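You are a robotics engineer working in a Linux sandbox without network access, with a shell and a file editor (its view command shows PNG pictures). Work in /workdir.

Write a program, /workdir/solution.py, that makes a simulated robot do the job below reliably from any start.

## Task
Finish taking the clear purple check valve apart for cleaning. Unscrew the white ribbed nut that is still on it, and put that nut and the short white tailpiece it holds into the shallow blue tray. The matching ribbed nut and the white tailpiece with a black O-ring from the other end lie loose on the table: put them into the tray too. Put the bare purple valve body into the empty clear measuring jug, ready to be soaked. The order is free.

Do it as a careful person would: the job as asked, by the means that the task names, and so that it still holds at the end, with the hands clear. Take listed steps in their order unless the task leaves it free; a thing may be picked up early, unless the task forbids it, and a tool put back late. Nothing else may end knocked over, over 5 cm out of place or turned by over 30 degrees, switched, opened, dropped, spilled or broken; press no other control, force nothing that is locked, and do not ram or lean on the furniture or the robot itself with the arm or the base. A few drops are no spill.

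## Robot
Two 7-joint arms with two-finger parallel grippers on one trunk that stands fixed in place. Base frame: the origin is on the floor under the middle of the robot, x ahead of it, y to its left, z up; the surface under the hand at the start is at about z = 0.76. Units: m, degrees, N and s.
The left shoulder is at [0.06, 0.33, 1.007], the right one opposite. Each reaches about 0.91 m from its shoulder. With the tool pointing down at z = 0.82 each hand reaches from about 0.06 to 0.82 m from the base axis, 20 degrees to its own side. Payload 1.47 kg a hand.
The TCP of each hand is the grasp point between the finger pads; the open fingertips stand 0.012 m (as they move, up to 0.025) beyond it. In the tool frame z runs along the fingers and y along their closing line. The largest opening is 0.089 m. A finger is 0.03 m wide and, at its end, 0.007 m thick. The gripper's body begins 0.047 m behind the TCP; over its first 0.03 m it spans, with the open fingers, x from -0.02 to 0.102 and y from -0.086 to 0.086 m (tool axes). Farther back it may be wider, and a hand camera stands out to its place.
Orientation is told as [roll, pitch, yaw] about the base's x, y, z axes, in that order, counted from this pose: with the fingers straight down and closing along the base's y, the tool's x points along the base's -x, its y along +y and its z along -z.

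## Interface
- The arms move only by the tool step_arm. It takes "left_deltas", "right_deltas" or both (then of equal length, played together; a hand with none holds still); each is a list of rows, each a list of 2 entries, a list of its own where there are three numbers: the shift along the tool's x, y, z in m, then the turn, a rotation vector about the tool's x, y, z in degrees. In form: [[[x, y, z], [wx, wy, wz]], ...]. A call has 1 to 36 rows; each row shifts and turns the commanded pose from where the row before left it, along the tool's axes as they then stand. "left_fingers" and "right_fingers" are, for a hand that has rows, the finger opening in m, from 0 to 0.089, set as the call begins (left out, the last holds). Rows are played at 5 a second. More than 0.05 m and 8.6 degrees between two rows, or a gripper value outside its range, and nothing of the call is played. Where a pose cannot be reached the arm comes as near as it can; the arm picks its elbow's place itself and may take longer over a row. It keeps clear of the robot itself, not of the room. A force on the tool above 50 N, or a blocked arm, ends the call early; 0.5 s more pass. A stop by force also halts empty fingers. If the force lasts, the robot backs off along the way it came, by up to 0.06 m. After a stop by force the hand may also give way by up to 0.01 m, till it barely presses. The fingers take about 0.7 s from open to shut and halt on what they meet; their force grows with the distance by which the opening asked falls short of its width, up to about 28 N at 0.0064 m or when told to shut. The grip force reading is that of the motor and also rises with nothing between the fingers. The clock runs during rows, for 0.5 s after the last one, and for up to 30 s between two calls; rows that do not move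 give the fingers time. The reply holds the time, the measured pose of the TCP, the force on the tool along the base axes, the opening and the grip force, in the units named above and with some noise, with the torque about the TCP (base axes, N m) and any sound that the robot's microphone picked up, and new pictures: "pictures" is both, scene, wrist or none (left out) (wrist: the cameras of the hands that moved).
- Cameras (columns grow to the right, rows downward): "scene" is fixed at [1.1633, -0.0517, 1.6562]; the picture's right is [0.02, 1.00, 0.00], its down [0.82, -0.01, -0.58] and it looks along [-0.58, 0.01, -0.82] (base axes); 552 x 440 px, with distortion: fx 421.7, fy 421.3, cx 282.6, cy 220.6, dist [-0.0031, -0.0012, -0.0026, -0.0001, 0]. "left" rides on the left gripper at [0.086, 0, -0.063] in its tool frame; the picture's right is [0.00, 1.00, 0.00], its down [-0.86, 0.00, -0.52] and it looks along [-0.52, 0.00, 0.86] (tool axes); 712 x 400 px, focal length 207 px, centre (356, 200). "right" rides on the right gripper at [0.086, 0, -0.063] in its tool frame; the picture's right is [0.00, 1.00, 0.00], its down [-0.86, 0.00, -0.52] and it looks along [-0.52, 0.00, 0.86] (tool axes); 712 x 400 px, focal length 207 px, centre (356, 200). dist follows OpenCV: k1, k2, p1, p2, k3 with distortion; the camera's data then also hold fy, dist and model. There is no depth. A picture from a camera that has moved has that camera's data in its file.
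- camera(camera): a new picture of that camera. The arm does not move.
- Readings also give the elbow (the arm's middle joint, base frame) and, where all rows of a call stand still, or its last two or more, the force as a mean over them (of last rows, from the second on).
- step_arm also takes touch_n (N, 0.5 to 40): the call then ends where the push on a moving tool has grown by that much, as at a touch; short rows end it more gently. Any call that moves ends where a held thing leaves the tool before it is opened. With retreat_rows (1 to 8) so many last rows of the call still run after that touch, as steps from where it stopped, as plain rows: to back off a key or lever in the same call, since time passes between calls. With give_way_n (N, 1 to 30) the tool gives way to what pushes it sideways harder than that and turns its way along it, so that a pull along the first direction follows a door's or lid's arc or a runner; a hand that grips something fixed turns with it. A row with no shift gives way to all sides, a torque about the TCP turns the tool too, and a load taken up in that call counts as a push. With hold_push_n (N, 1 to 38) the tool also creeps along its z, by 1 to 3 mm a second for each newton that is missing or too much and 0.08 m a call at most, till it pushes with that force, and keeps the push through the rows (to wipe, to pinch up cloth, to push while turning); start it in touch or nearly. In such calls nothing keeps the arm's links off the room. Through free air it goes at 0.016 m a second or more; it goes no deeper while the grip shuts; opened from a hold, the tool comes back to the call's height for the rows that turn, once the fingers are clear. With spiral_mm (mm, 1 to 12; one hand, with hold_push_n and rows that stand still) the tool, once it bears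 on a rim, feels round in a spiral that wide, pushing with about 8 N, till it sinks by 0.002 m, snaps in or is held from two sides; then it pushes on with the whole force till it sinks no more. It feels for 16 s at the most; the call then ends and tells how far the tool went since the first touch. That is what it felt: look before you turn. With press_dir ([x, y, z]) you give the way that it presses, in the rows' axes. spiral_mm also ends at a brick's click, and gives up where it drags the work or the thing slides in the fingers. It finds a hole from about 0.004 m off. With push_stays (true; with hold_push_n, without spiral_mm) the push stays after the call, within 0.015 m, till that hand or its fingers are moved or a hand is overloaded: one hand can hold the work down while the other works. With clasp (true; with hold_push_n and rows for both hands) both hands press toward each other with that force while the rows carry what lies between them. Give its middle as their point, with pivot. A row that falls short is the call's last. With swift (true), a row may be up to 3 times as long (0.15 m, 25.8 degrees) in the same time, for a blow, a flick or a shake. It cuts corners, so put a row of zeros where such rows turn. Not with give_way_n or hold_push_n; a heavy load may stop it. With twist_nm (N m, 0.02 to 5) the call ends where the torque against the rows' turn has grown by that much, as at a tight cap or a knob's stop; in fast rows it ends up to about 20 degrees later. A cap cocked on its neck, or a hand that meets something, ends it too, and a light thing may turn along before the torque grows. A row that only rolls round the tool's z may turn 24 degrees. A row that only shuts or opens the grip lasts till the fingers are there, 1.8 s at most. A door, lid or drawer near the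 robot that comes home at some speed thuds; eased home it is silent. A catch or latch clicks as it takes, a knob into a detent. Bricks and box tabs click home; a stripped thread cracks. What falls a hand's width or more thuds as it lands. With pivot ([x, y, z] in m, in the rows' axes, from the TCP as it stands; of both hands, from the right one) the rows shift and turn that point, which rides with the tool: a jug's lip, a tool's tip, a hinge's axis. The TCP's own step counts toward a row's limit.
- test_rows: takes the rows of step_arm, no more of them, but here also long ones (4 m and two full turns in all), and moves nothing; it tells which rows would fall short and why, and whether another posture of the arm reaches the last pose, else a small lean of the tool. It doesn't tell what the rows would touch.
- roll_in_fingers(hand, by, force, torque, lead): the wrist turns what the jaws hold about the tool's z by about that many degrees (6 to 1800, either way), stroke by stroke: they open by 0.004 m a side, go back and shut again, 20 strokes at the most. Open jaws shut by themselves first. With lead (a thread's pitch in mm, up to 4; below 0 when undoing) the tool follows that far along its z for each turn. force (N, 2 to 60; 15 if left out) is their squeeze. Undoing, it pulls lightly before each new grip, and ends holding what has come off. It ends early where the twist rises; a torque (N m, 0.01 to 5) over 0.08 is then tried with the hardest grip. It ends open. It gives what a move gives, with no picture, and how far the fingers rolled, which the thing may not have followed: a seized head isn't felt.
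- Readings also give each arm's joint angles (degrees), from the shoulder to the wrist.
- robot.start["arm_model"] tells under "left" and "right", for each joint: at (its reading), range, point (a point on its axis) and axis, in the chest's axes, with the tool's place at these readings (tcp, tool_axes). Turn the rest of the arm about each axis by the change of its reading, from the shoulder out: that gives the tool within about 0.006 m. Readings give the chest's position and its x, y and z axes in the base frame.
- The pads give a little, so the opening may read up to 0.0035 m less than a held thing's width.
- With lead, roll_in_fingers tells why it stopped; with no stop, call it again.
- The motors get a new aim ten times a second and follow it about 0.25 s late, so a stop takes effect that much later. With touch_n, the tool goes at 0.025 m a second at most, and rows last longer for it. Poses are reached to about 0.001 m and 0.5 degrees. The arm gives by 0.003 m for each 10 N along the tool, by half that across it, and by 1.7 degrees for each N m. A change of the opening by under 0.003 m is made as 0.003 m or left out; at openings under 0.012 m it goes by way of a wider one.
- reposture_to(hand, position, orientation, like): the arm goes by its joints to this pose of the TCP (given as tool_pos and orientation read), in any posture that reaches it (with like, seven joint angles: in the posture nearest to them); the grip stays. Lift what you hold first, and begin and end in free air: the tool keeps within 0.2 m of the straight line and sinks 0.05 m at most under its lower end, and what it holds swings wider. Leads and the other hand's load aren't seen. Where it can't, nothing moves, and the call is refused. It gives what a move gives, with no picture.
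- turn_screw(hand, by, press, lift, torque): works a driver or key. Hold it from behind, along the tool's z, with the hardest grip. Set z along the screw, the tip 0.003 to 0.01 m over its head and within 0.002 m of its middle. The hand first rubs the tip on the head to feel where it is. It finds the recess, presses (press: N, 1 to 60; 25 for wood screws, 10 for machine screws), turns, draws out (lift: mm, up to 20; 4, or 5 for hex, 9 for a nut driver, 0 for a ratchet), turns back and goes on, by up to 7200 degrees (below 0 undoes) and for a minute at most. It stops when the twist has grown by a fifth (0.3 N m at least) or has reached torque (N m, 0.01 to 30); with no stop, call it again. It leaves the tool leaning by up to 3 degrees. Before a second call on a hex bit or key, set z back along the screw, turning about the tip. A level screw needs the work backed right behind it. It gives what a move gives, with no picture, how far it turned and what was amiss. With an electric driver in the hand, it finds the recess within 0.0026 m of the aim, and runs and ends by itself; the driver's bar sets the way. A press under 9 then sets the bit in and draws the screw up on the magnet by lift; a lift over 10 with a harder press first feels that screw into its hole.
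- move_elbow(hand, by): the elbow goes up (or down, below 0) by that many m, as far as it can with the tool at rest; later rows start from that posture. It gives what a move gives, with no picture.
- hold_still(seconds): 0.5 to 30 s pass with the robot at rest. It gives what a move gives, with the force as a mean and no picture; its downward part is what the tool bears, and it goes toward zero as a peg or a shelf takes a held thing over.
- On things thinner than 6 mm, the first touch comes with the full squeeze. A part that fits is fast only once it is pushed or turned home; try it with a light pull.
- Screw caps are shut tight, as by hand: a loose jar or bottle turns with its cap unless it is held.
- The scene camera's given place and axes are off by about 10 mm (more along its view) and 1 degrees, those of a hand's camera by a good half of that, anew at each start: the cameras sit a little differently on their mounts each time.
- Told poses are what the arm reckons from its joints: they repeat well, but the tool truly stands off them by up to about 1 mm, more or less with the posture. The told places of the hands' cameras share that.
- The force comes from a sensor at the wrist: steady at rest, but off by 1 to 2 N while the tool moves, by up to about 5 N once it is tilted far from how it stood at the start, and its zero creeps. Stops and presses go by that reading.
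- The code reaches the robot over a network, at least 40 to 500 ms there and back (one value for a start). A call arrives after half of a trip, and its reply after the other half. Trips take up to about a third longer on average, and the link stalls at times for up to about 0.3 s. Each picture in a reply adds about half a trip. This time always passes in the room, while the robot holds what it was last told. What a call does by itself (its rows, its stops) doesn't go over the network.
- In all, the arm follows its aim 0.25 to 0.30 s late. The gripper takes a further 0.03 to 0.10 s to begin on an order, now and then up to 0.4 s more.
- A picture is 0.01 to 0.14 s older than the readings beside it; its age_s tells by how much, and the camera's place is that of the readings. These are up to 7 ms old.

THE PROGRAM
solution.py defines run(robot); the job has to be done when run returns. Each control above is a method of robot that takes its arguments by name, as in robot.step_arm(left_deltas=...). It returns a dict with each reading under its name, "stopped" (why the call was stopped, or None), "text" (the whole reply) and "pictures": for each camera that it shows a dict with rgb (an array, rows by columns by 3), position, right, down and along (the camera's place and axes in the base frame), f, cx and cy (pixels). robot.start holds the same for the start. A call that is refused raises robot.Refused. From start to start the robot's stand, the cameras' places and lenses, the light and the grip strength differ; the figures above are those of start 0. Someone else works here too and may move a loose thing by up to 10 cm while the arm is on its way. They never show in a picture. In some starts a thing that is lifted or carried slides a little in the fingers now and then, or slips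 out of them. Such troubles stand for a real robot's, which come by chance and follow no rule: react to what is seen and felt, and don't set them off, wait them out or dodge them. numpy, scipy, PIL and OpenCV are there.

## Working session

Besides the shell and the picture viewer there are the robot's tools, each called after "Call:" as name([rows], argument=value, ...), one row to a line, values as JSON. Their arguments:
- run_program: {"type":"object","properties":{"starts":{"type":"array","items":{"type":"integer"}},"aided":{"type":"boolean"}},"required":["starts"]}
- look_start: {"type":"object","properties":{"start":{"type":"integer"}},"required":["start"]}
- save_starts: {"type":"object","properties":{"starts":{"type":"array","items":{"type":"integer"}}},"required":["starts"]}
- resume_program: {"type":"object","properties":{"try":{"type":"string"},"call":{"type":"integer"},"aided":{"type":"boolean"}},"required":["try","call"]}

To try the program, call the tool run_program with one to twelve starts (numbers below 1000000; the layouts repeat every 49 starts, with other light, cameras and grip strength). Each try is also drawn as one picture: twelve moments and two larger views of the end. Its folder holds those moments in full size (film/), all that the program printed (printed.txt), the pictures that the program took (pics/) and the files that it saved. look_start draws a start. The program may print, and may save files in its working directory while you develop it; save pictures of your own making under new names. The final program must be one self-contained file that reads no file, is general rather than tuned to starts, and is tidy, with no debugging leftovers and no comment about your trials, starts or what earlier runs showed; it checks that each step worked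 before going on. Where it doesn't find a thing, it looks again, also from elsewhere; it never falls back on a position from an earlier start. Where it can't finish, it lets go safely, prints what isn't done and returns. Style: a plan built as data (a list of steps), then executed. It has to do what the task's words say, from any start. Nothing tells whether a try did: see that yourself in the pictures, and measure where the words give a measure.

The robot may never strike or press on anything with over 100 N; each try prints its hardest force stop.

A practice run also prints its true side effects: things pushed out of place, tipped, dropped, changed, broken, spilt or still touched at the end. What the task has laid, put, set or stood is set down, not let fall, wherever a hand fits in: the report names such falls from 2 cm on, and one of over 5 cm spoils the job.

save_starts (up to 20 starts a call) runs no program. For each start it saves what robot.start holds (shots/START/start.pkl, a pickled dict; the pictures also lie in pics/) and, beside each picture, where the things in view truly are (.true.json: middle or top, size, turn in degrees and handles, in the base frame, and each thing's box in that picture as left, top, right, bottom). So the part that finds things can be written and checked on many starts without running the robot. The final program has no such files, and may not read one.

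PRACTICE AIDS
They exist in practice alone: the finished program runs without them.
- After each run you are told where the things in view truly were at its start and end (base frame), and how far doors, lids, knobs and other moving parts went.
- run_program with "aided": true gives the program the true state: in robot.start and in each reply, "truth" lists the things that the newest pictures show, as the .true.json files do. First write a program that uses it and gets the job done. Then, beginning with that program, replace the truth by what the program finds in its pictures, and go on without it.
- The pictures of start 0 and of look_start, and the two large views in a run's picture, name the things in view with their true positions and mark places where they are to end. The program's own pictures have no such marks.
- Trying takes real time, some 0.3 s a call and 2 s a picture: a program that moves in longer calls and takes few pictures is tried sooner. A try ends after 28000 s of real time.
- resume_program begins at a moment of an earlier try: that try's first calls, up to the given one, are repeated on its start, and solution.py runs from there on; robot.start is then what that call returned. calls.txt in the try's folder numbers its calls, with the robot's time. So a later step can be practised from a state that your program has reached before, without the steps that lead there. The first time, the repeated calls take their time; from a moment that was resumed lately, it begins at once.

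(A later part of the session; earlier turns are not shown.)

```bash
cd /workdir/dev && cat p6_job.py
```

```text
# ---------------------------------------------------------------- what is on the bench

WORK_PLACE = np.array([0.5, 0.06, TABLE_Z])  # where both hands work at ease
SLOTS = {TAILPIECE: np.array([[-0.058, 0.033, 0.0], [0.053, -0.028, 0.0]]),  # in the tray's axes: a zigzag, filled from one end
         NUT: np.array([[-0.033, -0.0225, 0.0], [0.018, 0.0225, 0.0]])}


class Bench:
    """What is known of the things on the table; None stands for a thing that has to be looked for."""

    def __init__(self):
        self.tray = self.jug = self.valve = self.lost = None
        self.rings, self.signs = [], []
        self.stage, self.valve_shapes = VALVE, [VALVE]
        self.grid = level_grid(WORK_PLACE, 0.22, 0.01)
        self.bare = np.zeros(self.grid.shape[:2], np.float32)

    def obstacles(self):
        spout = self.jug and Thing.along(JUG_WITH_SPOUT, self.jug.p)
        lost = self.lost and not self.all_found() and self.lost.bottom() < TABLE_Z + 0.01 and self.lost
        return [thing for thing in (self.tray, self.jug, spout, self.valve, lost, *self.rings, *self.signs) if thing]

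    def laid(self):
        """The rings in the tray."""
        return [ring for ring in self.rings if in_tray(self.tray, ring.p) and ring.bottom() < TABLE_Z + 0.04]

    def loose(self, shape):
        return [ring for ring in self.rings if ring.shape is shape and ring not in self.laid()]

    def lacking(self, shape, rings):
        """How many rings of this shape are neither on the valve nor among these."""
        return 2 - (shape in self.stage.seats) - sum(ring.shape is shape for ring in rings)

    def rings_found(self):
        return all(self.lacking(shape, self.rings) <= 0 for shape in SLOTS)

    def all_found(self):
        return bool(self.tray and self.jug and self.valve) and self.rings_found()

    def slots(self, shape):
        return self.tray.place(SLOTS[shape])

    def untidy(self):
        """The rings in the tray that lean, or that take the room of those still to come."""
        laid = self.laid()
        return [ring for ring in laid if ring.tilt > 8
                or len(laid) < 4 and min(apart(ring.p, slot) for slot in self.slots(ring.shape)) > 0.01]

    def body_in_jug(self):
        return bool(self.jug and self.valve) and self.stage is BODY and apart(self.valve.p, self.jug.p) < 0.04

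    def forget(self, thing):
        gone = [thing] + (self.laid() if thing is self.tray else [])
        self.rings = [ring for ring in self.rings if ring not in gone]
        self.tray, self.jug, self.valve = (None if known is thing else known for known in (self.tray, self.jug, self.valve))
        self.lost = thing

    def set_tray(self, tray):
        """Take the tray's new place; what lies in it goes along."""
        if tray.R[:, 0] @ (self.tray.R[:, 0] if self.tray else level(90)) < 0:
            tray.R = tray.R @ spin(180)
        for ring in self.laid():
            ring.move_to(carried(ring, self.tray, tray))
        self.tray = tray

    def set_valve(self, valve):
        self.valve, self.stage = valve, valve.shape

    def see_valve(self, view, centre, reach):
        """The valve as the view shows it, in the jug or on the table; None if it does not."""
        if self.jug and self.stage is BODY and angle_between(view.p - self.jug.p, UP) < 25:
            inside = self.jug.p + UP * (JUG_FLOOR + BODY.half_length)
            if view.at(view.maps['purple'], level_grid(inside, 0.025, 0.003)).mean() > 0.25:
                return Thing.along(BODY, inside)
        valve = find_valve(view, self.valve_shapes, centre, reach)
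        return valve and (valve if valve.upright else with_lean(valve, view))

    def see_all(self, view, centre, reach):
        """Take in whatever an overview shows within reach of centre, except what lies in the tray."""
        tray = sure(find_tray(view), 0.7)
        if tray and (self.tray is None or apart(tray.p, self.tray.p) > 0.015):
            self.set_tray(tray)
        self.jug = sure(find_jug(view, centre, reach), 0.4) or self.jug
        valve = self.see_valve(view, centre, reach)
        if valve:
            self.set_valve(valve)
        signs = find_signs(view, centre, reach + 0.1)
        self.signs = signs + [old for old in self.signs if all(apart(old.p, sign.p) > 0.12 for sign in signs)]
        for ring in find_rings(view, centre, reach, self.tray, [thing for thing in (self.valve, *self.laid()) if thing]):
            if not in_tray(self.tray, ring.p):
                self.rings = [old for old in self.rings if apart(old.p, ring.p) > 0.035] + [ring]

    def see_tray(self, view, held):
        """Take in what a close view shows in the tray and round it."""
        laid = [ring for ring in self.laid() if ring is not held and view.at(view.open, ring.points()).mean() > 0.6]
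        kept = list(filter(None, (sure(refit(ring, view), 0.75) for ring in laid)))
        self.rings = [ring for ring in self.rings if ring not in laid] + kept
        known = [thing for thing in (self.valve, *self.rings) if thing]
        self.rings += [with_lean(ring, view) for ring in find_rings(view, self.tray.p, 0.11, self.tray, known)]

    def stations(self, thing):
        """Places on the table for the thing, with their costs: bare, roomy and near the work place."""
        points = self.grid[::2, ::2].reshape(-1, 3)
        gaps = np.min([other.distance(points + UP * 0.015) for other in self.obstacles() if other is not thing]
                      + [np.ones(len(points))], axis=0)
        costs = (np.linalg.norm(points - WORK_PLACE, axis=1) / 0.05 + np.maximum(0.11 - gaps, 0) / 0.02
                 + 20 * (1 - cv2.blur(self.bare, (9, 9))[::2, ::2].ravel()))
        return [(points[i], costs[i]) for i in np.argsort(costs)[:12]]

    def places_in_tray(self, ring):
        """Places on the tray's floor for the ring, with their costs: clear of the walls and the others, near a slot."""
        laid = [other for other in self.laid() if other is not ring]
        local = level_grid(UP * TRAY_FLOOR, 0.06, 0.001).reshape(-1, 3)
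        points = self.tray.place(local)
        foot = PIPE_RADIUS if ring.shape is TAILPIECE and ring.axis[2] < 0 else ring.shape.radius
        gaps = np.min([(TRAY_INSIDE - np.abs(local[:, :2])).min(1) - foot + 0.002]
                      + [other.distance(points + UP * z) - ring.shape.radius for other in laid for z in (0.003, 0.015, 0.028)], 0)
        for rank, slot in enumerate(self.slots(ring.shape)):
            costs = 100 * np.linalg.norm((points - slot) * FLAT, axis=1) - 300 * np.minimum(gaps, 0.005) + 100 * (gaps < 0.002)
            yield points[costs.argmin()], costs.min() + 2 * rank


# ---------------------------------------------------------------- ways to grip and to set down

GRIP_HEIGHT = {NUT: 0.002, TAILPIECE: 0.0125}  # over the middle; a tailpiece is held above the tray's rim
REST_GAP = 0.005  # set-down ways end so far above the resting place
RELEASE = 0.006  # the fingers open by so much where there is little room


def grip_width(shape):
    return 0.0455 if shape is TAILPIECE else 2 * shape.radius


def grasp(point, R, width, depth):
    """The pose in which the point lies between the pads, so deep behind the fingertips."""
    return Pose(point - R[:, 2] * (fingertip(width) - depth), R)


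def grips_from_above(arm, ring):
    for off, tilt in product(range(-180, 180, 15), (0, 15, 30)):
        R = turn(swing(UP, ring.top_end)) @ tool_axes(arm.azimuth(ring.p) + off, tilt)
        grip = grasp(ring.p + ring.top_end * (GRIP_HEIGHT[ring.shape] + tilt / 4000), R, grip_width(ring.shape), 0.01)
        for spare, cost in ((0.026, 0.0), (0.012, 0.8)):
            yield Way(cost + abs(off) / 200 + tilt / 8, [moved(grip, ring.top_end * 0.06), grip], 2 * ring.shape.radius + spare)


def grips_across(arm, thing):
    """Grips on a lying thing; with the camera toward the end that is to be uppermost, the hand can stand it up."""
    along, depth, tilts = (0.01, 0.01, (-25, -15)) if thing.shape in SLOTS else (0.0, 0.016, (0, -15, 15, -30, 30))
    for end, (rank, tilt), lean in product((thing.axis, -thing.axis), enumerate(tilts), (0, 10, -10, 20, -20)):
        top = thing.axis if thing.shape.seats else end
        R = turn(end * np.radians(lean)) @ turn(swing(unit(end * FLAT), end)) @ tool_axes(heading_of(end), tilt)
        grip = grasp(thing.p + top * along, R, grip_width(thing.shape), depth)
        awkward = abs(wrapped(heading_of(end) - arm.azimuth(thing.p))) / 180
        cost = rank + abs(lean) / 15 + awkward + 5 * (top @ end < 0 or tilt > 0)
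        for spare, more in ((0.028, 0.0), (0.014, 0.8)):
            yield Way(cost + more, [moved(grip, UP * 0.065), grip], 2 * thing.shape.radius + spare)


def level_heading(arm, p):
    """The heading for level fingers at p: across the line from the shoulder, which keeps the wrist off the table."""
    return arm.azimuth(p) - 58 * arm.side


def grips_from_the_side(arm, valve):
    for off in (0, -12, 12, -25, 25, -40, 116 * arm.side):
        R = tool_axes(level_heading(arm, valve.p) + off, 90)
        grip = grasp(valve.p, R, grip_width(BODY), 0.016)
        yield Way(abs(off) / 30, [moved(grip, UP * 0.01 - R[:, 2] * 0.055), grip], FULL_OPENING)


def grips_on_the_thread(arm, body, tilt):
    for off in (0, -30, 30, -60, 60):
        R = tool_axes(arm.azimuth(body.p) - 30 * arm.side + off, tilt)
        grip = grasp(body.p + UP * (BODY.half_length + 0.002), R, THREAD_WIDTH, 0.017)
        yield Way(abs(off) / 60, [moved(grip, -R[:, 2] * 0.07), grip], 0.08)


def setting(arm, place, heading, upright=True):
    """The pose, with this heading, in which the load rests on the place: upright, or as it hangs now."""
    load, R = arm.held, arm.pose.R
    if upright:
        top = load.top_end if load.upright or load.shape.seats else load.axis * np.sign(load.axis @ R[:, 0])
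        R = turn(swing(top, UP)) @ R
    R = spin(heading - tool_heading(R)) @ R
    load = carried(load, arm.pose, Pose(np.zeros(3), R))
    return Pose(place - at_height(load.p, load.bottom()), R)


def way_down(cost, rest, height, opening):
    return Way(cost, [moved(rest, UP * height), moved(rest, UP * REST_GAP)], opening)


def ways_onto_table(arm):
    """The load stands up at a station; if it cannot, it lies there so that the next grip can stand it up."""
    reversed_grip = not arm.held.upright and bool(arm.held.shape.seats) and arm.held.axis @ arm.pose.R[:, 0] < 0
    for (place, cost), off in product(arm.bench.stations(arm.held), (0, -15, 15, -30, 30, 58 * arm.side)):
        heading, cost = level_heading(arm, place) + off, cost + abs(off) / 30
        yield way_down(cost, setting(arm, place, heading), 0.04, arm.width + 0.02)
        if not arm.held.upright:
            yield way_down(cost + 30, setting(arm, place, heading + 180 * reversed_grip, False), 0.04, arm.width + 0.02)


def ways_into_tray(arm):
    for (place, cost), off in product(arm.bench.places_in_tray(arm.held), range(-180, 180, 5)):
        heading = arm.azimuth(place) + off
        turning = abs(wrapped(heading - tool_heading(arm.pose.R))) / 300
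        yield way_down(cost + turning, setting(arm, place, heading), 0.047, arm.width + RELEASE)


def ways_before_jug(arm):
    """From here the camera sees the jug past the load; the hand is turned so that the wrist is not stretched."""
    jug = arm.bench.jug
    heading = arm.azimuth(jug.p)
    for back, height, off in product((0.14, 0.18, 0.22), (0.05, 0.08, 0.12), (25, 0)):
        place = jug.p - level(heading) * back + UP * height
        yield Way(back + 2 * height - off / 100, [setting(arm, place, heading - off * arm.side)], arm.width)


def ways_into_jug(arm):
    """The body may go in off-centre, for reach, and end a little above the floor, where the rim bars the fingers."""
    jug = arm.bench.jug
    heading = arm.azimuth(jug.p)
    for nearer, short, off in product(np.arange(0, 0.017, 0.002), np.arange(-REST_GAP, 0.025, 0.003), (0, 12)):
        rest = setting(arm, jug.p + UP * (JUG_FLOOR + short) - level(heading) * nearer, heading - off * arm.side)
        yield way_down(300 * short + 100 * nearer - off / 100, rest, JUG_RIM + 0.013 - short, arm.width + RELEASE)


def tilt_for_jug(arm):
    """The steepest slant of the fingers with which the arm reaches over the jug."""
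    jug = arm.bench.jug
    heading = arm.azimuth(jug.p)
    for nearer, tilt in product((0.007, 0.016), range(35, 66, 5)):
        top = jug.p + UP * (JUG_RIM + 2 * BODY.half_length + 0.02) - level(heading) * nearer
        if arm.reaches(grasp(top, tool_axes(heading, tilt), THREAD_WIDTH, 0.017)):
            return tilt
    raise Trouble('the jug is out of reach')


# ---------------------------------------------------------------- the job

OVERVIEW, CLOSE = 0.36, 0.2
SEARCH_PLACES = [np.array([x, y, TABLE_Z]) for x, y in
                 ((0.62, 0.0), (0.85, 0.0), (0.45, 0.12), (0.45, -0.2), (0.72, 0.2), (0.72, -0.22), (1.0, 0.15), (1.0, -0.15))]
STROKE, NUT_GRIP = 300, 0.008


class Job:
    def __init__(self, robot):
        self.robot, self.bench = robot, Bench()
        self.left, self.right = Arm(robot, 'left', self.bench), Arm(robot, 'right', self.bench)
        self.left.other, self.right.other = self.right, self.left
        self.unscrewed, self.confirmed = 0, False

    # looking

    def arm_for(self, p, liked):
        """The liked arm if p is well within its reach, else the nearer one."""
        return liked if apart(liked.shoulder, p) < 0.78 else min(liked, liked.other, key=lambda arm: apart(arm.shoulder, p))

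    def clear_for(self, arm):
        """Free the arm of the valve, and get the other one out of its way unless that holds the valve."""
        if arm.held and arm.held is self.bench.valve and arm.held.bottom() < TABLE_Z + 0.01:
            arm.let_go(FULL_OPENING)
        if not arm.other.held:
            arm.other.park()

    def look(self, arm, target, distance, offs=(35, 0, -35, 70, -70), tilt=31):
        """A view from above; where the arm cannot get over the target, from nearer its shoulder or from higher."""
        self.clear_for(arm)
        azimuth, ways = arm.azimuth(target), []
        for off, nearer, higher in product(offs, (0, 0.04, 0.08, 0.14, 0.2), (0, 0.05, 0.12)):
            R = tool_axes(azimuth - off * arm.side, tilt)
            p = target - level(azimuth) * nearer - R @ (CAMERA_AXIS * (distance + higher) + CAMERA_PLACE)
            ways.append(Way(abs(off - offs[0]) / 100 + 15 * nearer + 20 * higher, [Pose(p, R)], FULL_OPENING))
        arm.take([way._replace(opening=arm.width) for way in ways] if arm.held else ways, 'a viewpoint')
        view = arm.view()
        if arm.held:
            view.open = view.beside([arm.held])
        self.bench.bare = np.maximum(self.bench.bare, view.at(view.maps['table'] * view.open, self.bench.grid))
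        return view

    def survey(self):
        """Look from one place after another till nothing is missing."""
        bench = self.bench
        for arm in (self.left, self.right):
< truncated lines 289-301 >
...tray."""
        arm, tray = getattr(self, hand), self.bench.tray
        views = [self.look(arm, tray.p, distance, (off, off * 0.8), tilt)
                 for off, tilt, distance in ((-100, 15, 0.26), (-30, 35, 0.26), (35, 31, 0.17), (100, 15, 0.26))]
        seen = find_tray(views[1])
        if seen:
            mount, seen = calibrate(views, seen)
        if not sure(seen, 0.8):
            self.bench.forget(tray)
            raise Trouble('the views of the tray do not agree')
        arm.mount, arm.tint, arm.calibrated = mount, np.median([table_tint(view.rgb) for view in views], axis=0), True
        self.bench.set_tray(seen)

    def inspect_tray(self, arm):
        bench = self.bench
        for _ in range(2):
            expected = bench.tray
            view = self.look(arm, expected.p + UP * 0.02, CLOSE)
            tray = sure(best_of((find_tray(view), refit(expected, view))), 0.55)
            if tray is None:
                bench.forget(expected)
                raise Trouble('the tray is no longer where it was')
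            bench.set_tray(tray)
            if apart(tray.p, expected.p) < 0.03:
                break
        bench.see_tray(view, arm.held)

    def look_for_ring(self, arm, expected):
        bench = self.bench
        view = self.look(arm, expected.p, CLOSE)
        bench.forget(expected)
        found = find_rings(view, expected.p, 0.13, bench.tray, [thing for thing in (bench.valve, *bench.rings) if thing])
        if not found:
            raise Trouble(f'the {expected.shape.name} is no longer where it was')
        ring = with_lean(min(found, key=lambda ring: apart(ring.p, expected.p)), view)
        bench.rings.append(ring)
        return ring

    def look_for_valve(self, arm):
        expected = self.bench.valve
        view = self.look(arm, expected.p, 0.27)
        self.bench.forget(expected)
        self.bench.see_all(view, expected.p, 0.25)
        if self.bench.valve is None:
            raise Trouble('the valve is no longer where it was')
        return self.bench.valve

    def see_jug(self, view):
        expected = self.bench.jug
        jug = sure(best_of((refit(expected, view), find_jug(view, expected.p, 0.14))), 0.3)
        if jug is None:
            self.bench.forget(expected)
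            raise Trouble('the jug is no longer where it was')
        self.bench.jug = jug

    @staticmethod
    def see_load(arm, view):
        """Correct the load's place, where the view shows that it slid or swung in the fingers."""
        load, (x, y, z), none = arm.held, arm.pose.R.T, np.zeros(3)
        slide, pivot = np.r_[z, none], np.r_[np.cross(y, load.p - arm.pose.p), y]
        guesses = [load.shifted(slide * far + pivot * angle) for far in (0, 0.004, 0.008, -0.005) for angle in (0, -0.12, 0.12)]
        freedoms = np.array([np.r_[x, none] * 0.002, slide * 0.003, pivot * 0.04])
        seen = sure(best_fit(guesses, view, freedoms, (6, 4, 3, 2)), 0.55)
        if seen and seen.score > support(load, view) + 0.1:
            load.move_to(seen)

    # handling

    def approach(self, arm, thing, ways):
        """Bring the open fingers round the thing, after a last look that it is still there."""
        name = thing.shape.name
        grip = arm.take(ways, f'the {name}', [thing]).stops[-1]
        seen = sure(refit(thing, arm.view()), 0.4)
        if seen is None or apart(seen.p, thing.p) > 0.012:
            raise Trouble(f'the {name} is not where it was seen')
        aim = carried(Thing(thing.shape, *grip), thing, seen)
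        thing.move_to(seen)
        if apart(aim.p, grip.p) > 0.003:
            arm.move(Pose(arm.pose.p + aim.p - grip.p, aim.R))
        if arm.move(Pose(aim.p, aim.R), step=0.005, touch=TOUCH):
            raise Trouble(f'the fingers met something on the way to the {name}')

    def pick_up(self, arm, thing, ways, width):
        self.approach(arm, thing, [way for way in ways if arm.room(Posture(way.stops[-1], None), width, [thing]) > 0])
        arm.close_on(width)
        arm.hold(thing)
        arm.move(moved(arm.pose, UP * 0.05), step=0.0125)

    @staticmethod
    def lower(arm, way, beyond=0.008):
        """Lower the load by touch; tell whether it came to rest at the height that it should."""
        rest = moved(way.stops[-1], -UP * REST_GAP)
        if not arm.move(moved(rest, UP * 0.02), step=0.005, touch=TOUCH):
            arm.move(moved(rest, -UP * beyond), step=0.0025, touch=3.0)
        return arm.pose.p[2] < rest.p[2] + 0.011

    def put_on_table(self, arm):
        arm.take(ways_onto_table(arm), 'a free place')
        self.see_load(arm, arm.view())
        if not self.lower(arm, arm.take(ways_onto_table(arm), 'a free place'), 0.015):
            raise Trouble(f'the {arm.held.shape.name} met something above the table')
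        arm.held.come_to_rest(TABLE_Z)
        arm.let_go(0.03)

    def lay_in_tray(self, arm):
        bench = self.bench
        for _ in range(3):
            arm.take(ways_into_tray(arm), 'a place in the tray')
            view = arm.view()
            self.see_load(arm, view)
            view.open = view.beside([arm.held])
            tray = sure(refit(bench.tray, view), 0.6)
            if tray:
                bench.set_tray(tray)
                way = arm.take(ways_into_tray(arm), 'a place in the tray')
                if self.lower(arm, way):
                    arm.held.come_to_rest(TABLE_Z + TRAY_FLOOR)
                    arm.let_go(RELEASE)
                    return self.inspect_tray(arm)
                arm.move(way.stops[0])
            self.inspect_tray(arm)
        raise Trouble(f'the {arm.held.shape.name} does not come to rest in the tray')

    def stow(self, ring):
        """Lay the ring in the tray; one that lies on its side is only stood up."""
        arm = self.arm_for(ring.p, self.right)
        ring = self.look_for_ring(arm, ring)
        upright = ring.upright
        self.pick_up(arm, ring, (grips_from_above if upright else grips_across)(arm, ring), grip_width(ring.shape))
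        if upright:
            self.lay_in_tray(arm)
        else:
            self.put_on_table(arm)

    def carry_off(self, arm, ring, barer):
        """Lift the gripped ring off the valve, which then has the barer shape, and lay it in the tray."""
        bench = self.bench
        bench.valve.shape = bench.stage = barer
        bench.valve_shapes = [VALVE, LOOSENED_VALVE, CAPPED_BODY, BODY]
        bench.rings.append(ring)
        arm.hold(ring)
        arm.move(moved(arm.pose, UP * (bench.valve.points()[:, 2].max() + 0.018 - ring.bottom())), step=0.01)
        self.lay_in_tray(arm)

    def free_hands(self):
        """Set down whatever the hands hold, and back them away from things."""
        for arm in (self.right, self.left):
            if arm.held and arm.held.bottom() > TABLE_Z + 0.008:
                with suppress(Trouble, self.robot.Refused):
                    arm.move(moved(arm.pose, UP * 0.02))
                    self.put_on_table(arm)
            with suppress(Trouble, self.robot.Refused):
                if arm.held:
                    arm.move(moved(arm.pose, UP * (TABLE_Z - 0.01 - arm.held.bottom())), step=0.004, touch=TOUCH)
            with suppress(Trouble, self.robot.Refused):
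                if arm.held or arm.room(Posture(arm.pose, arm.joints), arm.width) < 0.02 or arm.pose.p[2] < TABLE_Z + 0.06:
                    arm.let_go(0.014)

    # the steps

    def stow_loose(self, shape):
        self.stow(best_of(self.bench.loose(shape)))

    def tidy_tray(self):
        self.stow(max(self.bench.untidy(), key=lambda ring: ring.p[2]))

    def stand_valve(self):
        arm = self.arm_for(self.bench.valve.p, self.left)
        valve = self.look_for_valve(arm)
        if not valve.upright:
            self.pick_up(arm, valve, grips_across(arm, valve), grip_width(BODY))
            self.put_on_table(arm)

    def hold_valve(self):
        arm, valve = self.left, self.bench.valve
        self.clear_for(arm)
        with self.forgetting(valve):
            self.approach(arm, valve, grips_from_the_side(arm, valve))
            arm.close_on(grip_width(BODY))
        arm.hold(valve)

    def reach_for_nut(self, arm, valve):
        """Look down on the nut from two sides and bring the fingers round it, the wrist wound back for a stroke."""
        above, views = valve.seated(NUT).p + UP * 0.1, []
        for off in (30, -STROKE / 2):
            arm.take([Way(abs(more), [Pose(above, tool_axes(arm.azimuth(above) + off + more))], 0.08) for more in (0, 15, 30)],
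                     'the nut on the valve')
            views.append(arm.view())
        seen = sure(fit(valve, views, ANY_WAY[:5] * np.array([[1], [1], [0.05], [0.1], [0.1]])), 0.4)
        if seen is None:
            raise Trouble('the nut is not where it should be')
        valve.move_to(seen)
        grip = Pose(valve.seated(NUT).p + UP * NUT_GRIP, tool_axes(tool_heading(arm.pose.R)))
        if arm.move(moved(grip, UP * 0.045)) or arm.move(grip, step=0.005, touch=TOUCH):
            raise Trouble('the fingers met something on the way to the nut')

    def unscrew_nut(self):
        arm, valve = self.right, self.bench.valve
        with self.forgetting(valve):
            self.reach_for_nut(arm, valve)
            height, lead = arm.pose.p[2], UP * THREAD_PITCH / 360
            for _ in range(8):
                arm.close_on(grip_width(NUT))
                arm.roll(-30, lead * 30, per_row=5)
                arm.roll(30 - STROKE, lead * (STROKE - 30), per_row=20)
                height, self.unscrewed = height + lead[2] * STROKE, self.unscrewed + STROKE
                if self.unscrewed >= 360 * THREAD_TURNS and not arm.move(moved(arm.pose, UP * 0.01), step=0.001, touch=TOUCH):
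                    break
                arm.set_fingers(0.075)
                arm.roll(STROKE, UP * (height - arm.pose.p[2]), per_row=23)
            else:
                raise Trouble('the nut does not come off')
            arm.close_on(grip_width(NUT))
        self.carry_off(arm, Thing.along(NUT, arm.pose.p - UP * NUT_GRIP), CAPPED_BODY)

    def lift_off_tailpiece(self):
        arm, valve = self.right, self.bench.valve
        self.clear_for(arm)
        with self.forgetting(valve):
            self.approach(arm, valve, grips_from_above(arm, valve.seated(TAILPIECE)))
            arm.close_on(grip_width(TAILPIECE))
        self.carry_off(arm, valve.seated(TAILPIECE), BODY)

    def soak_body(self):
        bench = self.bench
        arm = min(self.left, self.right, key=lambda arm: apart(arm.shoulder, bench.jug.p) - 0.003 * arm.side)
        self.clear_for(arm.other if arm.other.held else arm)
        self.see_jug(self.look(arm, bench.jug.p + UP * 0.05, 0.3))
        body, tilt = bench.valve, tilt_for_jug(arm)
        with self.forgetting(body):
            self.pick_up(arm, body, grips_on_the_thread(arm, body, tilt), THREAD_WIDTH)
        arm.take(ways_before_jug(arm), 'the jug')
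        view = arm.view()
        view.open = view.beside([body])
        self.see_jug(view)
        way = arm.take(ways_into_jug(arm), 'the inside of the jug', [JUG_WITH_SPOUT])
        if not self.lower(arm, way, 0.003):
            arm.move(way.stops[0])
            raise Trouble('the valve body does not go into the jug')
        arm.let_go(RELEASE)
        view = self.look(arm, bench.jug.p + UP * 0.05, 0.3)
        bench.forget(body)
        self.see_jug(view)
        bench.see_all(view, bench.jug.p, 0.15)

    def confirm(self):
        self.inspect_tray(self.right)
        self.confirmed = True

    @contextmanager
    def forgetting(self, thing):
        """After trouble in here the thing is looked for anew."""
        try:
            yield
        except Trouble:
            self.bench.forget(thing)
            raise

    def finish(self):
        self.free_hands()
        for arm in (self.left, self.right):
            with suppress(Trouble, self.robot.Refused):
                arm.park()


# ---------------------------------------------------------------- the plan

Step = namedtuple('Step', 'goal done ready act tries')


def valve_stands(bench):
    return bool(bench.valve) and bench.valve.upright


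PLAN = [
    Step('the tray, the jug, the valve and its loose parts are found',
         lambda job, bench: bench.all_found(), lambda job, bench: True, Job.survey, 12),
    Step('the left camera is calibrated',
         lambda job, bench: job.left.calibrated, lambda job, bench: bench.tray, partial(Job.calibrate, hand='left'), 3),
    Step('the right camera is calibrated',
         lambda job, bench: job.right.calibrated, lambda job, bench: bench.tray, partial(Job.calibrate, hand='right'), 3),
    Step('what is in the tray lies flat and leaves room for the rest',
         lambda job, bench: not bench.untidy(), lambda job, bench: True, Job.tidy_tray, 5),
    Step('every tailpiece that is off the valve lies in the tray',
         lambda job, bench: bench.lacking(TAILPIECE, bench.laid()) <= 0, lambda job, bench: bench.tray and bench.loose(TAILPIECE),
         partial(Job.stow_loose, shape=TAILPIECE), 10),
    Step('every nut that is off the valve lies in the tray',
         lambda job, bench: bench.lacking(NUT, bench.laid()) <= 0, lambda job, bench: bench.tray and bench.loose(NUT),
         partial(Job.stow_loose, shape=NUT), 10),
    Step('the valve stands on its bare end',
         lambda job, bench: valve_stands(bench), lambda job, bench: bench.valve, Job.stand_valve, 8),
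    Step('the valve is held while its nut is on it',
         lambda job, bench: job.left.held or NUT not in bench.stage.seats, lambda job, bench: valve_stands(bench),
         Job.hold_valve, 8),
    Step('the nut is unscrewed and laid in the tray',
         lambda job, bench: NUT not in bench.stage.seats, lambda job, bench: job.left.held and bench.tray, Job.unscrew_nut, 5),
    Step('the tailpiece is lifted off and laid in the tray',
         lambda job, bench: bench.stage is BODY, lambda job, bench: bench.stage is CAPPED_BODY and bench.valve and bench.tray,
         Job.lift_off_tailpiece, 5),
    Step('the bare body is in the jug',
         lambda job, bench: bench.body_in_jug(), lambda job, bench: bench.stage is BODY and valve_stands(bench) and bench.jug,
         Job.soak_body, 6),
    Step('a last look at the tray is taken',
         lambda job, bench: job.confirmed, lambda job, bench: bench.tray, Job.confirm, 2),
]


def run(robot):
    job, tries = Job(robot), Counter()

    def undone():
        return [step for step in PLAN if not step.done(job, job.bench)]

    while step := next((step for step in undone() if step.ready(job, job.bench) and tries[step] < step.tries), None):
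        tries[step] += 1
        try:
            step.act(job)
        except (Trouble, robot.Refused) as trouble:
            print(f'Trouble on the way to "{step.goal}": {trouble}')
            job.free_hands()
    job.finish()
    print('\n'.join(f'Not done: {step.goal}' for step in undone()) or 'Done.')
```

```bash
cd /workdir/dev && sed -n 280,305p p6_job.py; cat footer.py cfg.py faults.py vis.py ed.py; ls; ls ../runs | tail -30
```

```text
        if arm.held:
            view.open = view.beside([arm.held])
        self.bench.bare = np.maximum(self.bench.bare, view.at(view.maps['table'] * view.open, self.bench.grid))
        return view

    def survey(self):
        """Look from one place after another till nothing is missing."""
        bench = self.bench
        for arm in (self.left, self.right):
            if not bench.lost and not bench.all_found():
                bench.see_all(arm.view(), SEARCH_PLACES[0], 0.36)
        for place in ([at_height(bench.lost.p, TABLE_Z)] if bench.lost else []) + SEARCH_PLACES:
            with suppress(Trouble):
                if not bench.all_found():
                    bench.see_all(self.look(self.arm_for(place, self.right), place, OVERVIEW), place, 0.28)
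                if bench.tray and not bench.rings_found() and apart(place, bench.tray.p) < 0.25:
                    self.inspect_tray(self.right)
        if not bench.all_found():
            raise Trouble('something is not to be seen anywhere')

    def calibrate(self, hand):
        """Find how the hand's camera truly sits, from several views of the tray."""
        arm, tray = getattr(self, hand), self.bench.tray
        views = [self.look(arm, tray.p, distance, (off, off * 0.8), tilt)
                 for off, tilt, distance in ((-100, 15, 0.26), (-30, 35, 0.26), (35, 31, 0.17), (100, 15, 0.26))]
        seen = find_tray(views[1])


# ================= DEV LOGGING
import pickle as _pk, time as _time, traceback as _tb
_log=open('log.txt','w'); _S=dict(n=0,T={},t=0,cpu=_time.process_time())
def _p(*a): print(*a,file=_log,flush=True)
def _f(v,k=3): return '['+' '.join(f'{x:.{k}f}' for x in v)+']'
_NAMES={'valve':['clear check valve'],'nut':['inlet union nut','outlet union nut'],'tailpiece':['inlet tailpiece','outlet tailpiece'],'tray':['blue parts tray'],'jug':['measuring jug']}
def _d(t):
    if t is None: return 'None'
    s=f'{t.shape.name} {_f(t.p)} tilt {t.tilt:.0f} s={t.score:.2f}'
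    c=[]
    for n in _NAMES.get(t.shape.name.split()[0],[]):
        if n in _S['T']:
            T=_S['T'][n]; p=np.array(T['centre'],float)
            if n=='measuring jug': p=at_height(p-0.015*level(T['yaw']),TABLE_Z)
            if n=='blue parts tray': p[2]=TABLE_Z
            c.append((t.p-p,T.get('tilt')))
    if c:
        e,tl=min(c,key=lambda x:np.linalg.norm(x[0])); s+=f' ERR {_f(e*1000,1)} ({tl})'
    return s
class _Rob:
    def __init__(s,r): s.r=r; s.start=r.start; s.Refused=r.Refused; s.take(r.start); s.calls=0
    def take(s,r):
        for t in r.get('truth') or []:
            if 'centre' not in t: continue
            o=_S['T'].get(t['name'])
            if o is not None and np.linalg.norm(np.array(o['centre'])-t['centre'])>0.004 and 'ring' not in t['name'] and 'flap' not in t['name']: _p('      moved',t['name'],o['centre'],'->',t['centre'],t.get('tilt'))
            _S['T'][t['name']]=t
    def camera(s,camera):
        r=s.r.camera(camera=camera); _S['n']+=1; s.take(r); s.calls+=1
        _S['last']=r; _p(f'   #{s.calls} pic',_S['n'],camera); return r
    def step_arm(s,**k):
        r=s.r.step_arm(**k); s.calls+=1; h='left' if 'left_deltas' in k else 'right'; _S['t']=r['t']
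        R=Rot.from_euler('xyz',r[h+'_orientation'],degrees=True).as_matrix()@np.diag([-1.,1,-1])
        extra=[l for l in r['text'].split('\n') if not l.startswith(('t:','left_','right_','chest')) and 'joints allow' not in l and 'was asked' not in l]
        _p(f"   #{s.calls} t{r['t']} {h[0]} n{len(k[h+'_deltas'])}",_f(r[h+'_tool_pos'],4),f"h{tool_heading(R):.0f} t{angle_between(R[:,2],-UP):.0f} F",_f(r[h+'_ft_force'],1),'T',_f(r[h+'_ft_torque'],2),'w',r[h+'_gripper_width'],_f(r[h+'_joint angles'],0),'STOP' if r['stopped'] else '',extra or '')
        return r
    def reposture_to(s,**k):
        r=s.r.reposture_to(**k); s.calls+=1; _p(f"   #{s.calls} reposture",k['hand'],_f(r[k['hand']+'_joint angles'],0),r['stopped']); return r
    def __getattr__(s,n): return getattr(s.r,n)
def _wrap(cls,name,show):
    f=cls.__dict__[name]; static=isinstance(f,staticmethod); f=f.__func__ if static else f
    def g(*a,**k):
        r=f(*a,**k); s=show(r,*a,**k)
        if s: _p('  ',name,s)
        return r
    setattr(cls,name,staticmethod(g) if static else g)
def _all(b): return ''.join('\n        '+_d(t) for t in (b.tray,b.jug,b.valve,*b.rings))+f'\n        signs {[_f(s.p[:2],2) for s in b.signs]}'
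_wrap(Bench,'see_all',lambda r,b,*a:_all(b))
_wrap(Bench,'see_tray',lambda r,b,*a:''.join('\n        '+_d(t) for t in (b.tray,*b.rings)))
_wrap(Job,'look_for_ring',lambda r,*a:_d(r))
_wrap(Job,'see_jug',lambda r,j,*a:_d(j.bench.jug))
_wrap(Job,'see_load',lambda r,arm,view:_d(arm.held)+f' sup {support(arm.held,view):.2f}')
_wrap(Job,'reach_for_nut',lambda r,j,arm,v:_d(v)+' | '+_d(v.seated(NUT)))
_wrap(Arm,'take',lambda r,arm,ways,what,*a:f'{what} cost {r.cost:.2f} room {arm.room(Posture(r.stops[-1],None),r.opening,*a)*1000:.1f}')
def _view(arm,_v=Arm.view):
    v=_v(arm); _pk.dump(dict(_S['last'],tint=arm.tint,mount=arm.mount,pose=tuple(arm.pose),width=arm.width),open(f"shot{_S['n']:02d}_{arm.hand}.pkl",'wb')); return v
Arm.view=_view
def refit(t,v,_r=refit):
    r=_r(t,v); _p('      refit',_d(r),'by',_f((r.p-t.p)*1000,1)); return r
def calibrate(v,t,_c=calibrate):
    m,r=_c(v,t); _p('      calibrate',_f(m*1000,1),_d(r)); return m,r
def _act(step):
    def act(job):
        _p('STEP',step.goal,f"t={_S['t']} cpu={_time.process_time()-_S['cpu']:.0f}")
        try: step.act(job)
        except Exception as e:
            _p('TROUBLE',repr(e) if isinstance(e,Trouble) else _tb.format_exc()); raise
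    return step._replace(act=act)
PLAN=[_act(s) for s in PLAN]
def run(robot,_run=run):
    _run(_Rob(robot)); _p('END',_S['t'],f"cpu={_time.process_time()-_S['cpu']:.0f}")

FAULT_CONFIG=dict(choices=[0,1,2,4,5,6])


# ================= DEV FAULTS
_rng=np.random.default_rng()
_F=dict(lift=-1,want=None,stale=None)
_F.update(FAULT_CONFIG)
_hold=Arm.hold
def _h(arm,thing):
    _hold(arm,thing); _F['lift']+=1; _F['rows']=0
Arm.hold=_h
_ROWS={0:(1,16),1:(1,16),2:(1,20),4:(1,19),5:(1,14),6:(1,24)}   # lift 3 is the hold on the table
_play=Arm.play
def _pl(arm,rows,opening=None,touch=None):
    if arm.held and _F['lift']==_F['want'] and touch is None and opening is None:
        if 'at' not in _F: _F['at']=int(_rng.integers(*_ROWS[_F['want']]))
        left=_F['at']-_F['rows']; _F['rows']+=len(rows)
        if left<=len(rows):
            _F['want']=None
            _play(arm,rows[:max(left,1)])
            _p('FAULT drop',_d(arm.held)); print('FAULT drop',arm.held.shape.name,np.round(arm.held.p,2))
            Z=[[[0,0,0],[0,0,0]]]; h=arm.hand
            arm.robot.step_arm(**{h+'_deltas':Z,h+'_fingers':min(arm.width+0.012,0.089)})
            arm.robot.step_arm(**{h+'_deltas':Z,h+'_fingers':0.0})
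            return _play(arm,Z)
    return _play(arm,rows,opening,touch)
Arm.play=_pl
_take=Arm.take
def _tk(arm,ways,what,*a):
    return _take(arm,ways,what,*a)
if _F.get('choices'): _F['want']=int(_rng.choice(_F['choices']))
exec(open('/workdir/dev/final.py').read())
from data import *
np.set_printoptions(precision=3,suppress=True,linewidth=200)
def truth(r): return {t['name']:t for t in r['truth']}
def shot(run,n):
    f=glob.glob(f'/workdir/runs/{run}/shot{n:02d}_*.pkl')[0]; r=pickle.load(open(f,'rb')); c=list(r['pictures'])[0]
    return View(r['pictures'][c],r['tint'],r['mount']),r
def draw(view,things,sc=2,crop=True,pad=25):
    im=cv2.resize(view.rgb,None,fx=sc,fy=sc,interpolation=cv2.INTER_CUBIC); allp=[]
    for t in things:
        for e in edges_of(t,view):
            P=view.project(t.place(e.points)); allp.append(P)
            for p in P: cv2.circle(im,tuple(((p*sc-0.5)*16).astype(int).tolist()),16,(0,255,0) if e.kind!='bore' else (255,0,0),-1,shift=4)
    if crop and allp:
        P=np.vstack(allp); a=np.maximum((P.min(0)-pad)*sc,0).astype(int); b=np.maximum((P.max(0)+pad)*sc,a+10).astype(int); im=im[a[1]:b[1],a[0]:b[0]]
    return im
class _R: pass
def fake(start=0):
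    r=_R(); r.start=pickle.load(open(f'/workdir/shots/{start}/start.pkl','rb')); r.Refused=KeyError; return Job(r)
def put(arm,q,w):
    arm.joints=np.radians(q); arm.pose=arm.kinematics.chain(arm.joints)[0]; arm.width=w
def show(im): cv2.imwrite('/workdir/pics/a.png',np.ascontiguousarray(im[...,::-1]))
def why(arm,ways,ignoring=(),n=12):
    start=Posture(arm.pose,arm.joints); gap=min(PASSING_GAP,arm.room(start,arm.width)-0.003); print('gap',gap)
    rated=[(w,arm.room(Posture(w.stops[-1],None),w.opening,ignoring)) for w in ways]
    print(len(rated),'ways; best room',max(r for w,r in rated),'ok',sum(r>WORKING_GAP for w,r in rated))
    rated=[(w.cost+200*max(0,0.006-r),w,r) for w,r in rated if r>WORKING_GAP]
    for c,w,r in sorted(rated,key=lambda x:x[0])[:n]:
        f=w.stops[0]; s=f'{c:.2f} h{tool_heading(f.R):.0f} room {r*1000:.1f} first {arm.room(Posture(f,None),w.opening)*1000:.1f} reach {arm.reaches(f)}'
        for route in arm.routes(f):
            st=start; m=9
            for g in route:
                leg=arm.trace(st,g)
                if leg is None: m=None; break
                m=min([m]+[arm.room(p,w.opening) for p in leg]); st=leg[-1]
            s+=f' | {m if m is None else round(m*1000,1)}'
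        print(s)
def sub(f,a,b,n=1):
    s=open(f).read(); assert s.count(a)>=1,(f,a); assert n==0 or s.count(a)==n,(f,a,s.count(a)); open(f,'w').write(s.replace(a,b))
def between(f,a,b,new):
    s=open(f).read(); assert s.count(a)==1,(f,a,s.count(a)); i=s.index(a); j=s.index(b,i); open(f,'w').write(s[:i]+new+s[j:])
base.py
build.sh
cfg.py
ctx.sh
data.py
e1.py
e2.py
e3.py
e4.py
e5.py
ed.py
faults.py
final.py
footer.py
h4.py
k1.py
k2.py
kin.py
lay.py
lib.py
mont.py
mounts.pkl
mounts_true.pkl
ortho.py
p1_basics.py
p2_shapes.py
p3_vision.py
p4_find.py
p5_arms.py
p6_job.py
t1.py
t10.py
t11.py
t12.py
t13.py
t14.py
t15.py
t16.py
t17.py
t18.py
t2.py
t3.py
t4.py
t5.py
t6.py
t7.py
t8.py
t9.py
v1.py
v2.py
v3.py
v4.py
v5.py
v6.py
v7.py
vis.py
x1.py
019_start19
019_start20
019_start21
019_start22
019_start23
019_start24
019_start25
019_start26
020_start22
021_start22
022_start22
023_start22
024_start27
024_start28
024_start29
024_start30
024_start31
024_start32
024_start33
024_start34
024_start35
024_start36
025_start31
026_start31
027_start31
028_start31
029_start31
030_start31
031_start31
032_start31
```

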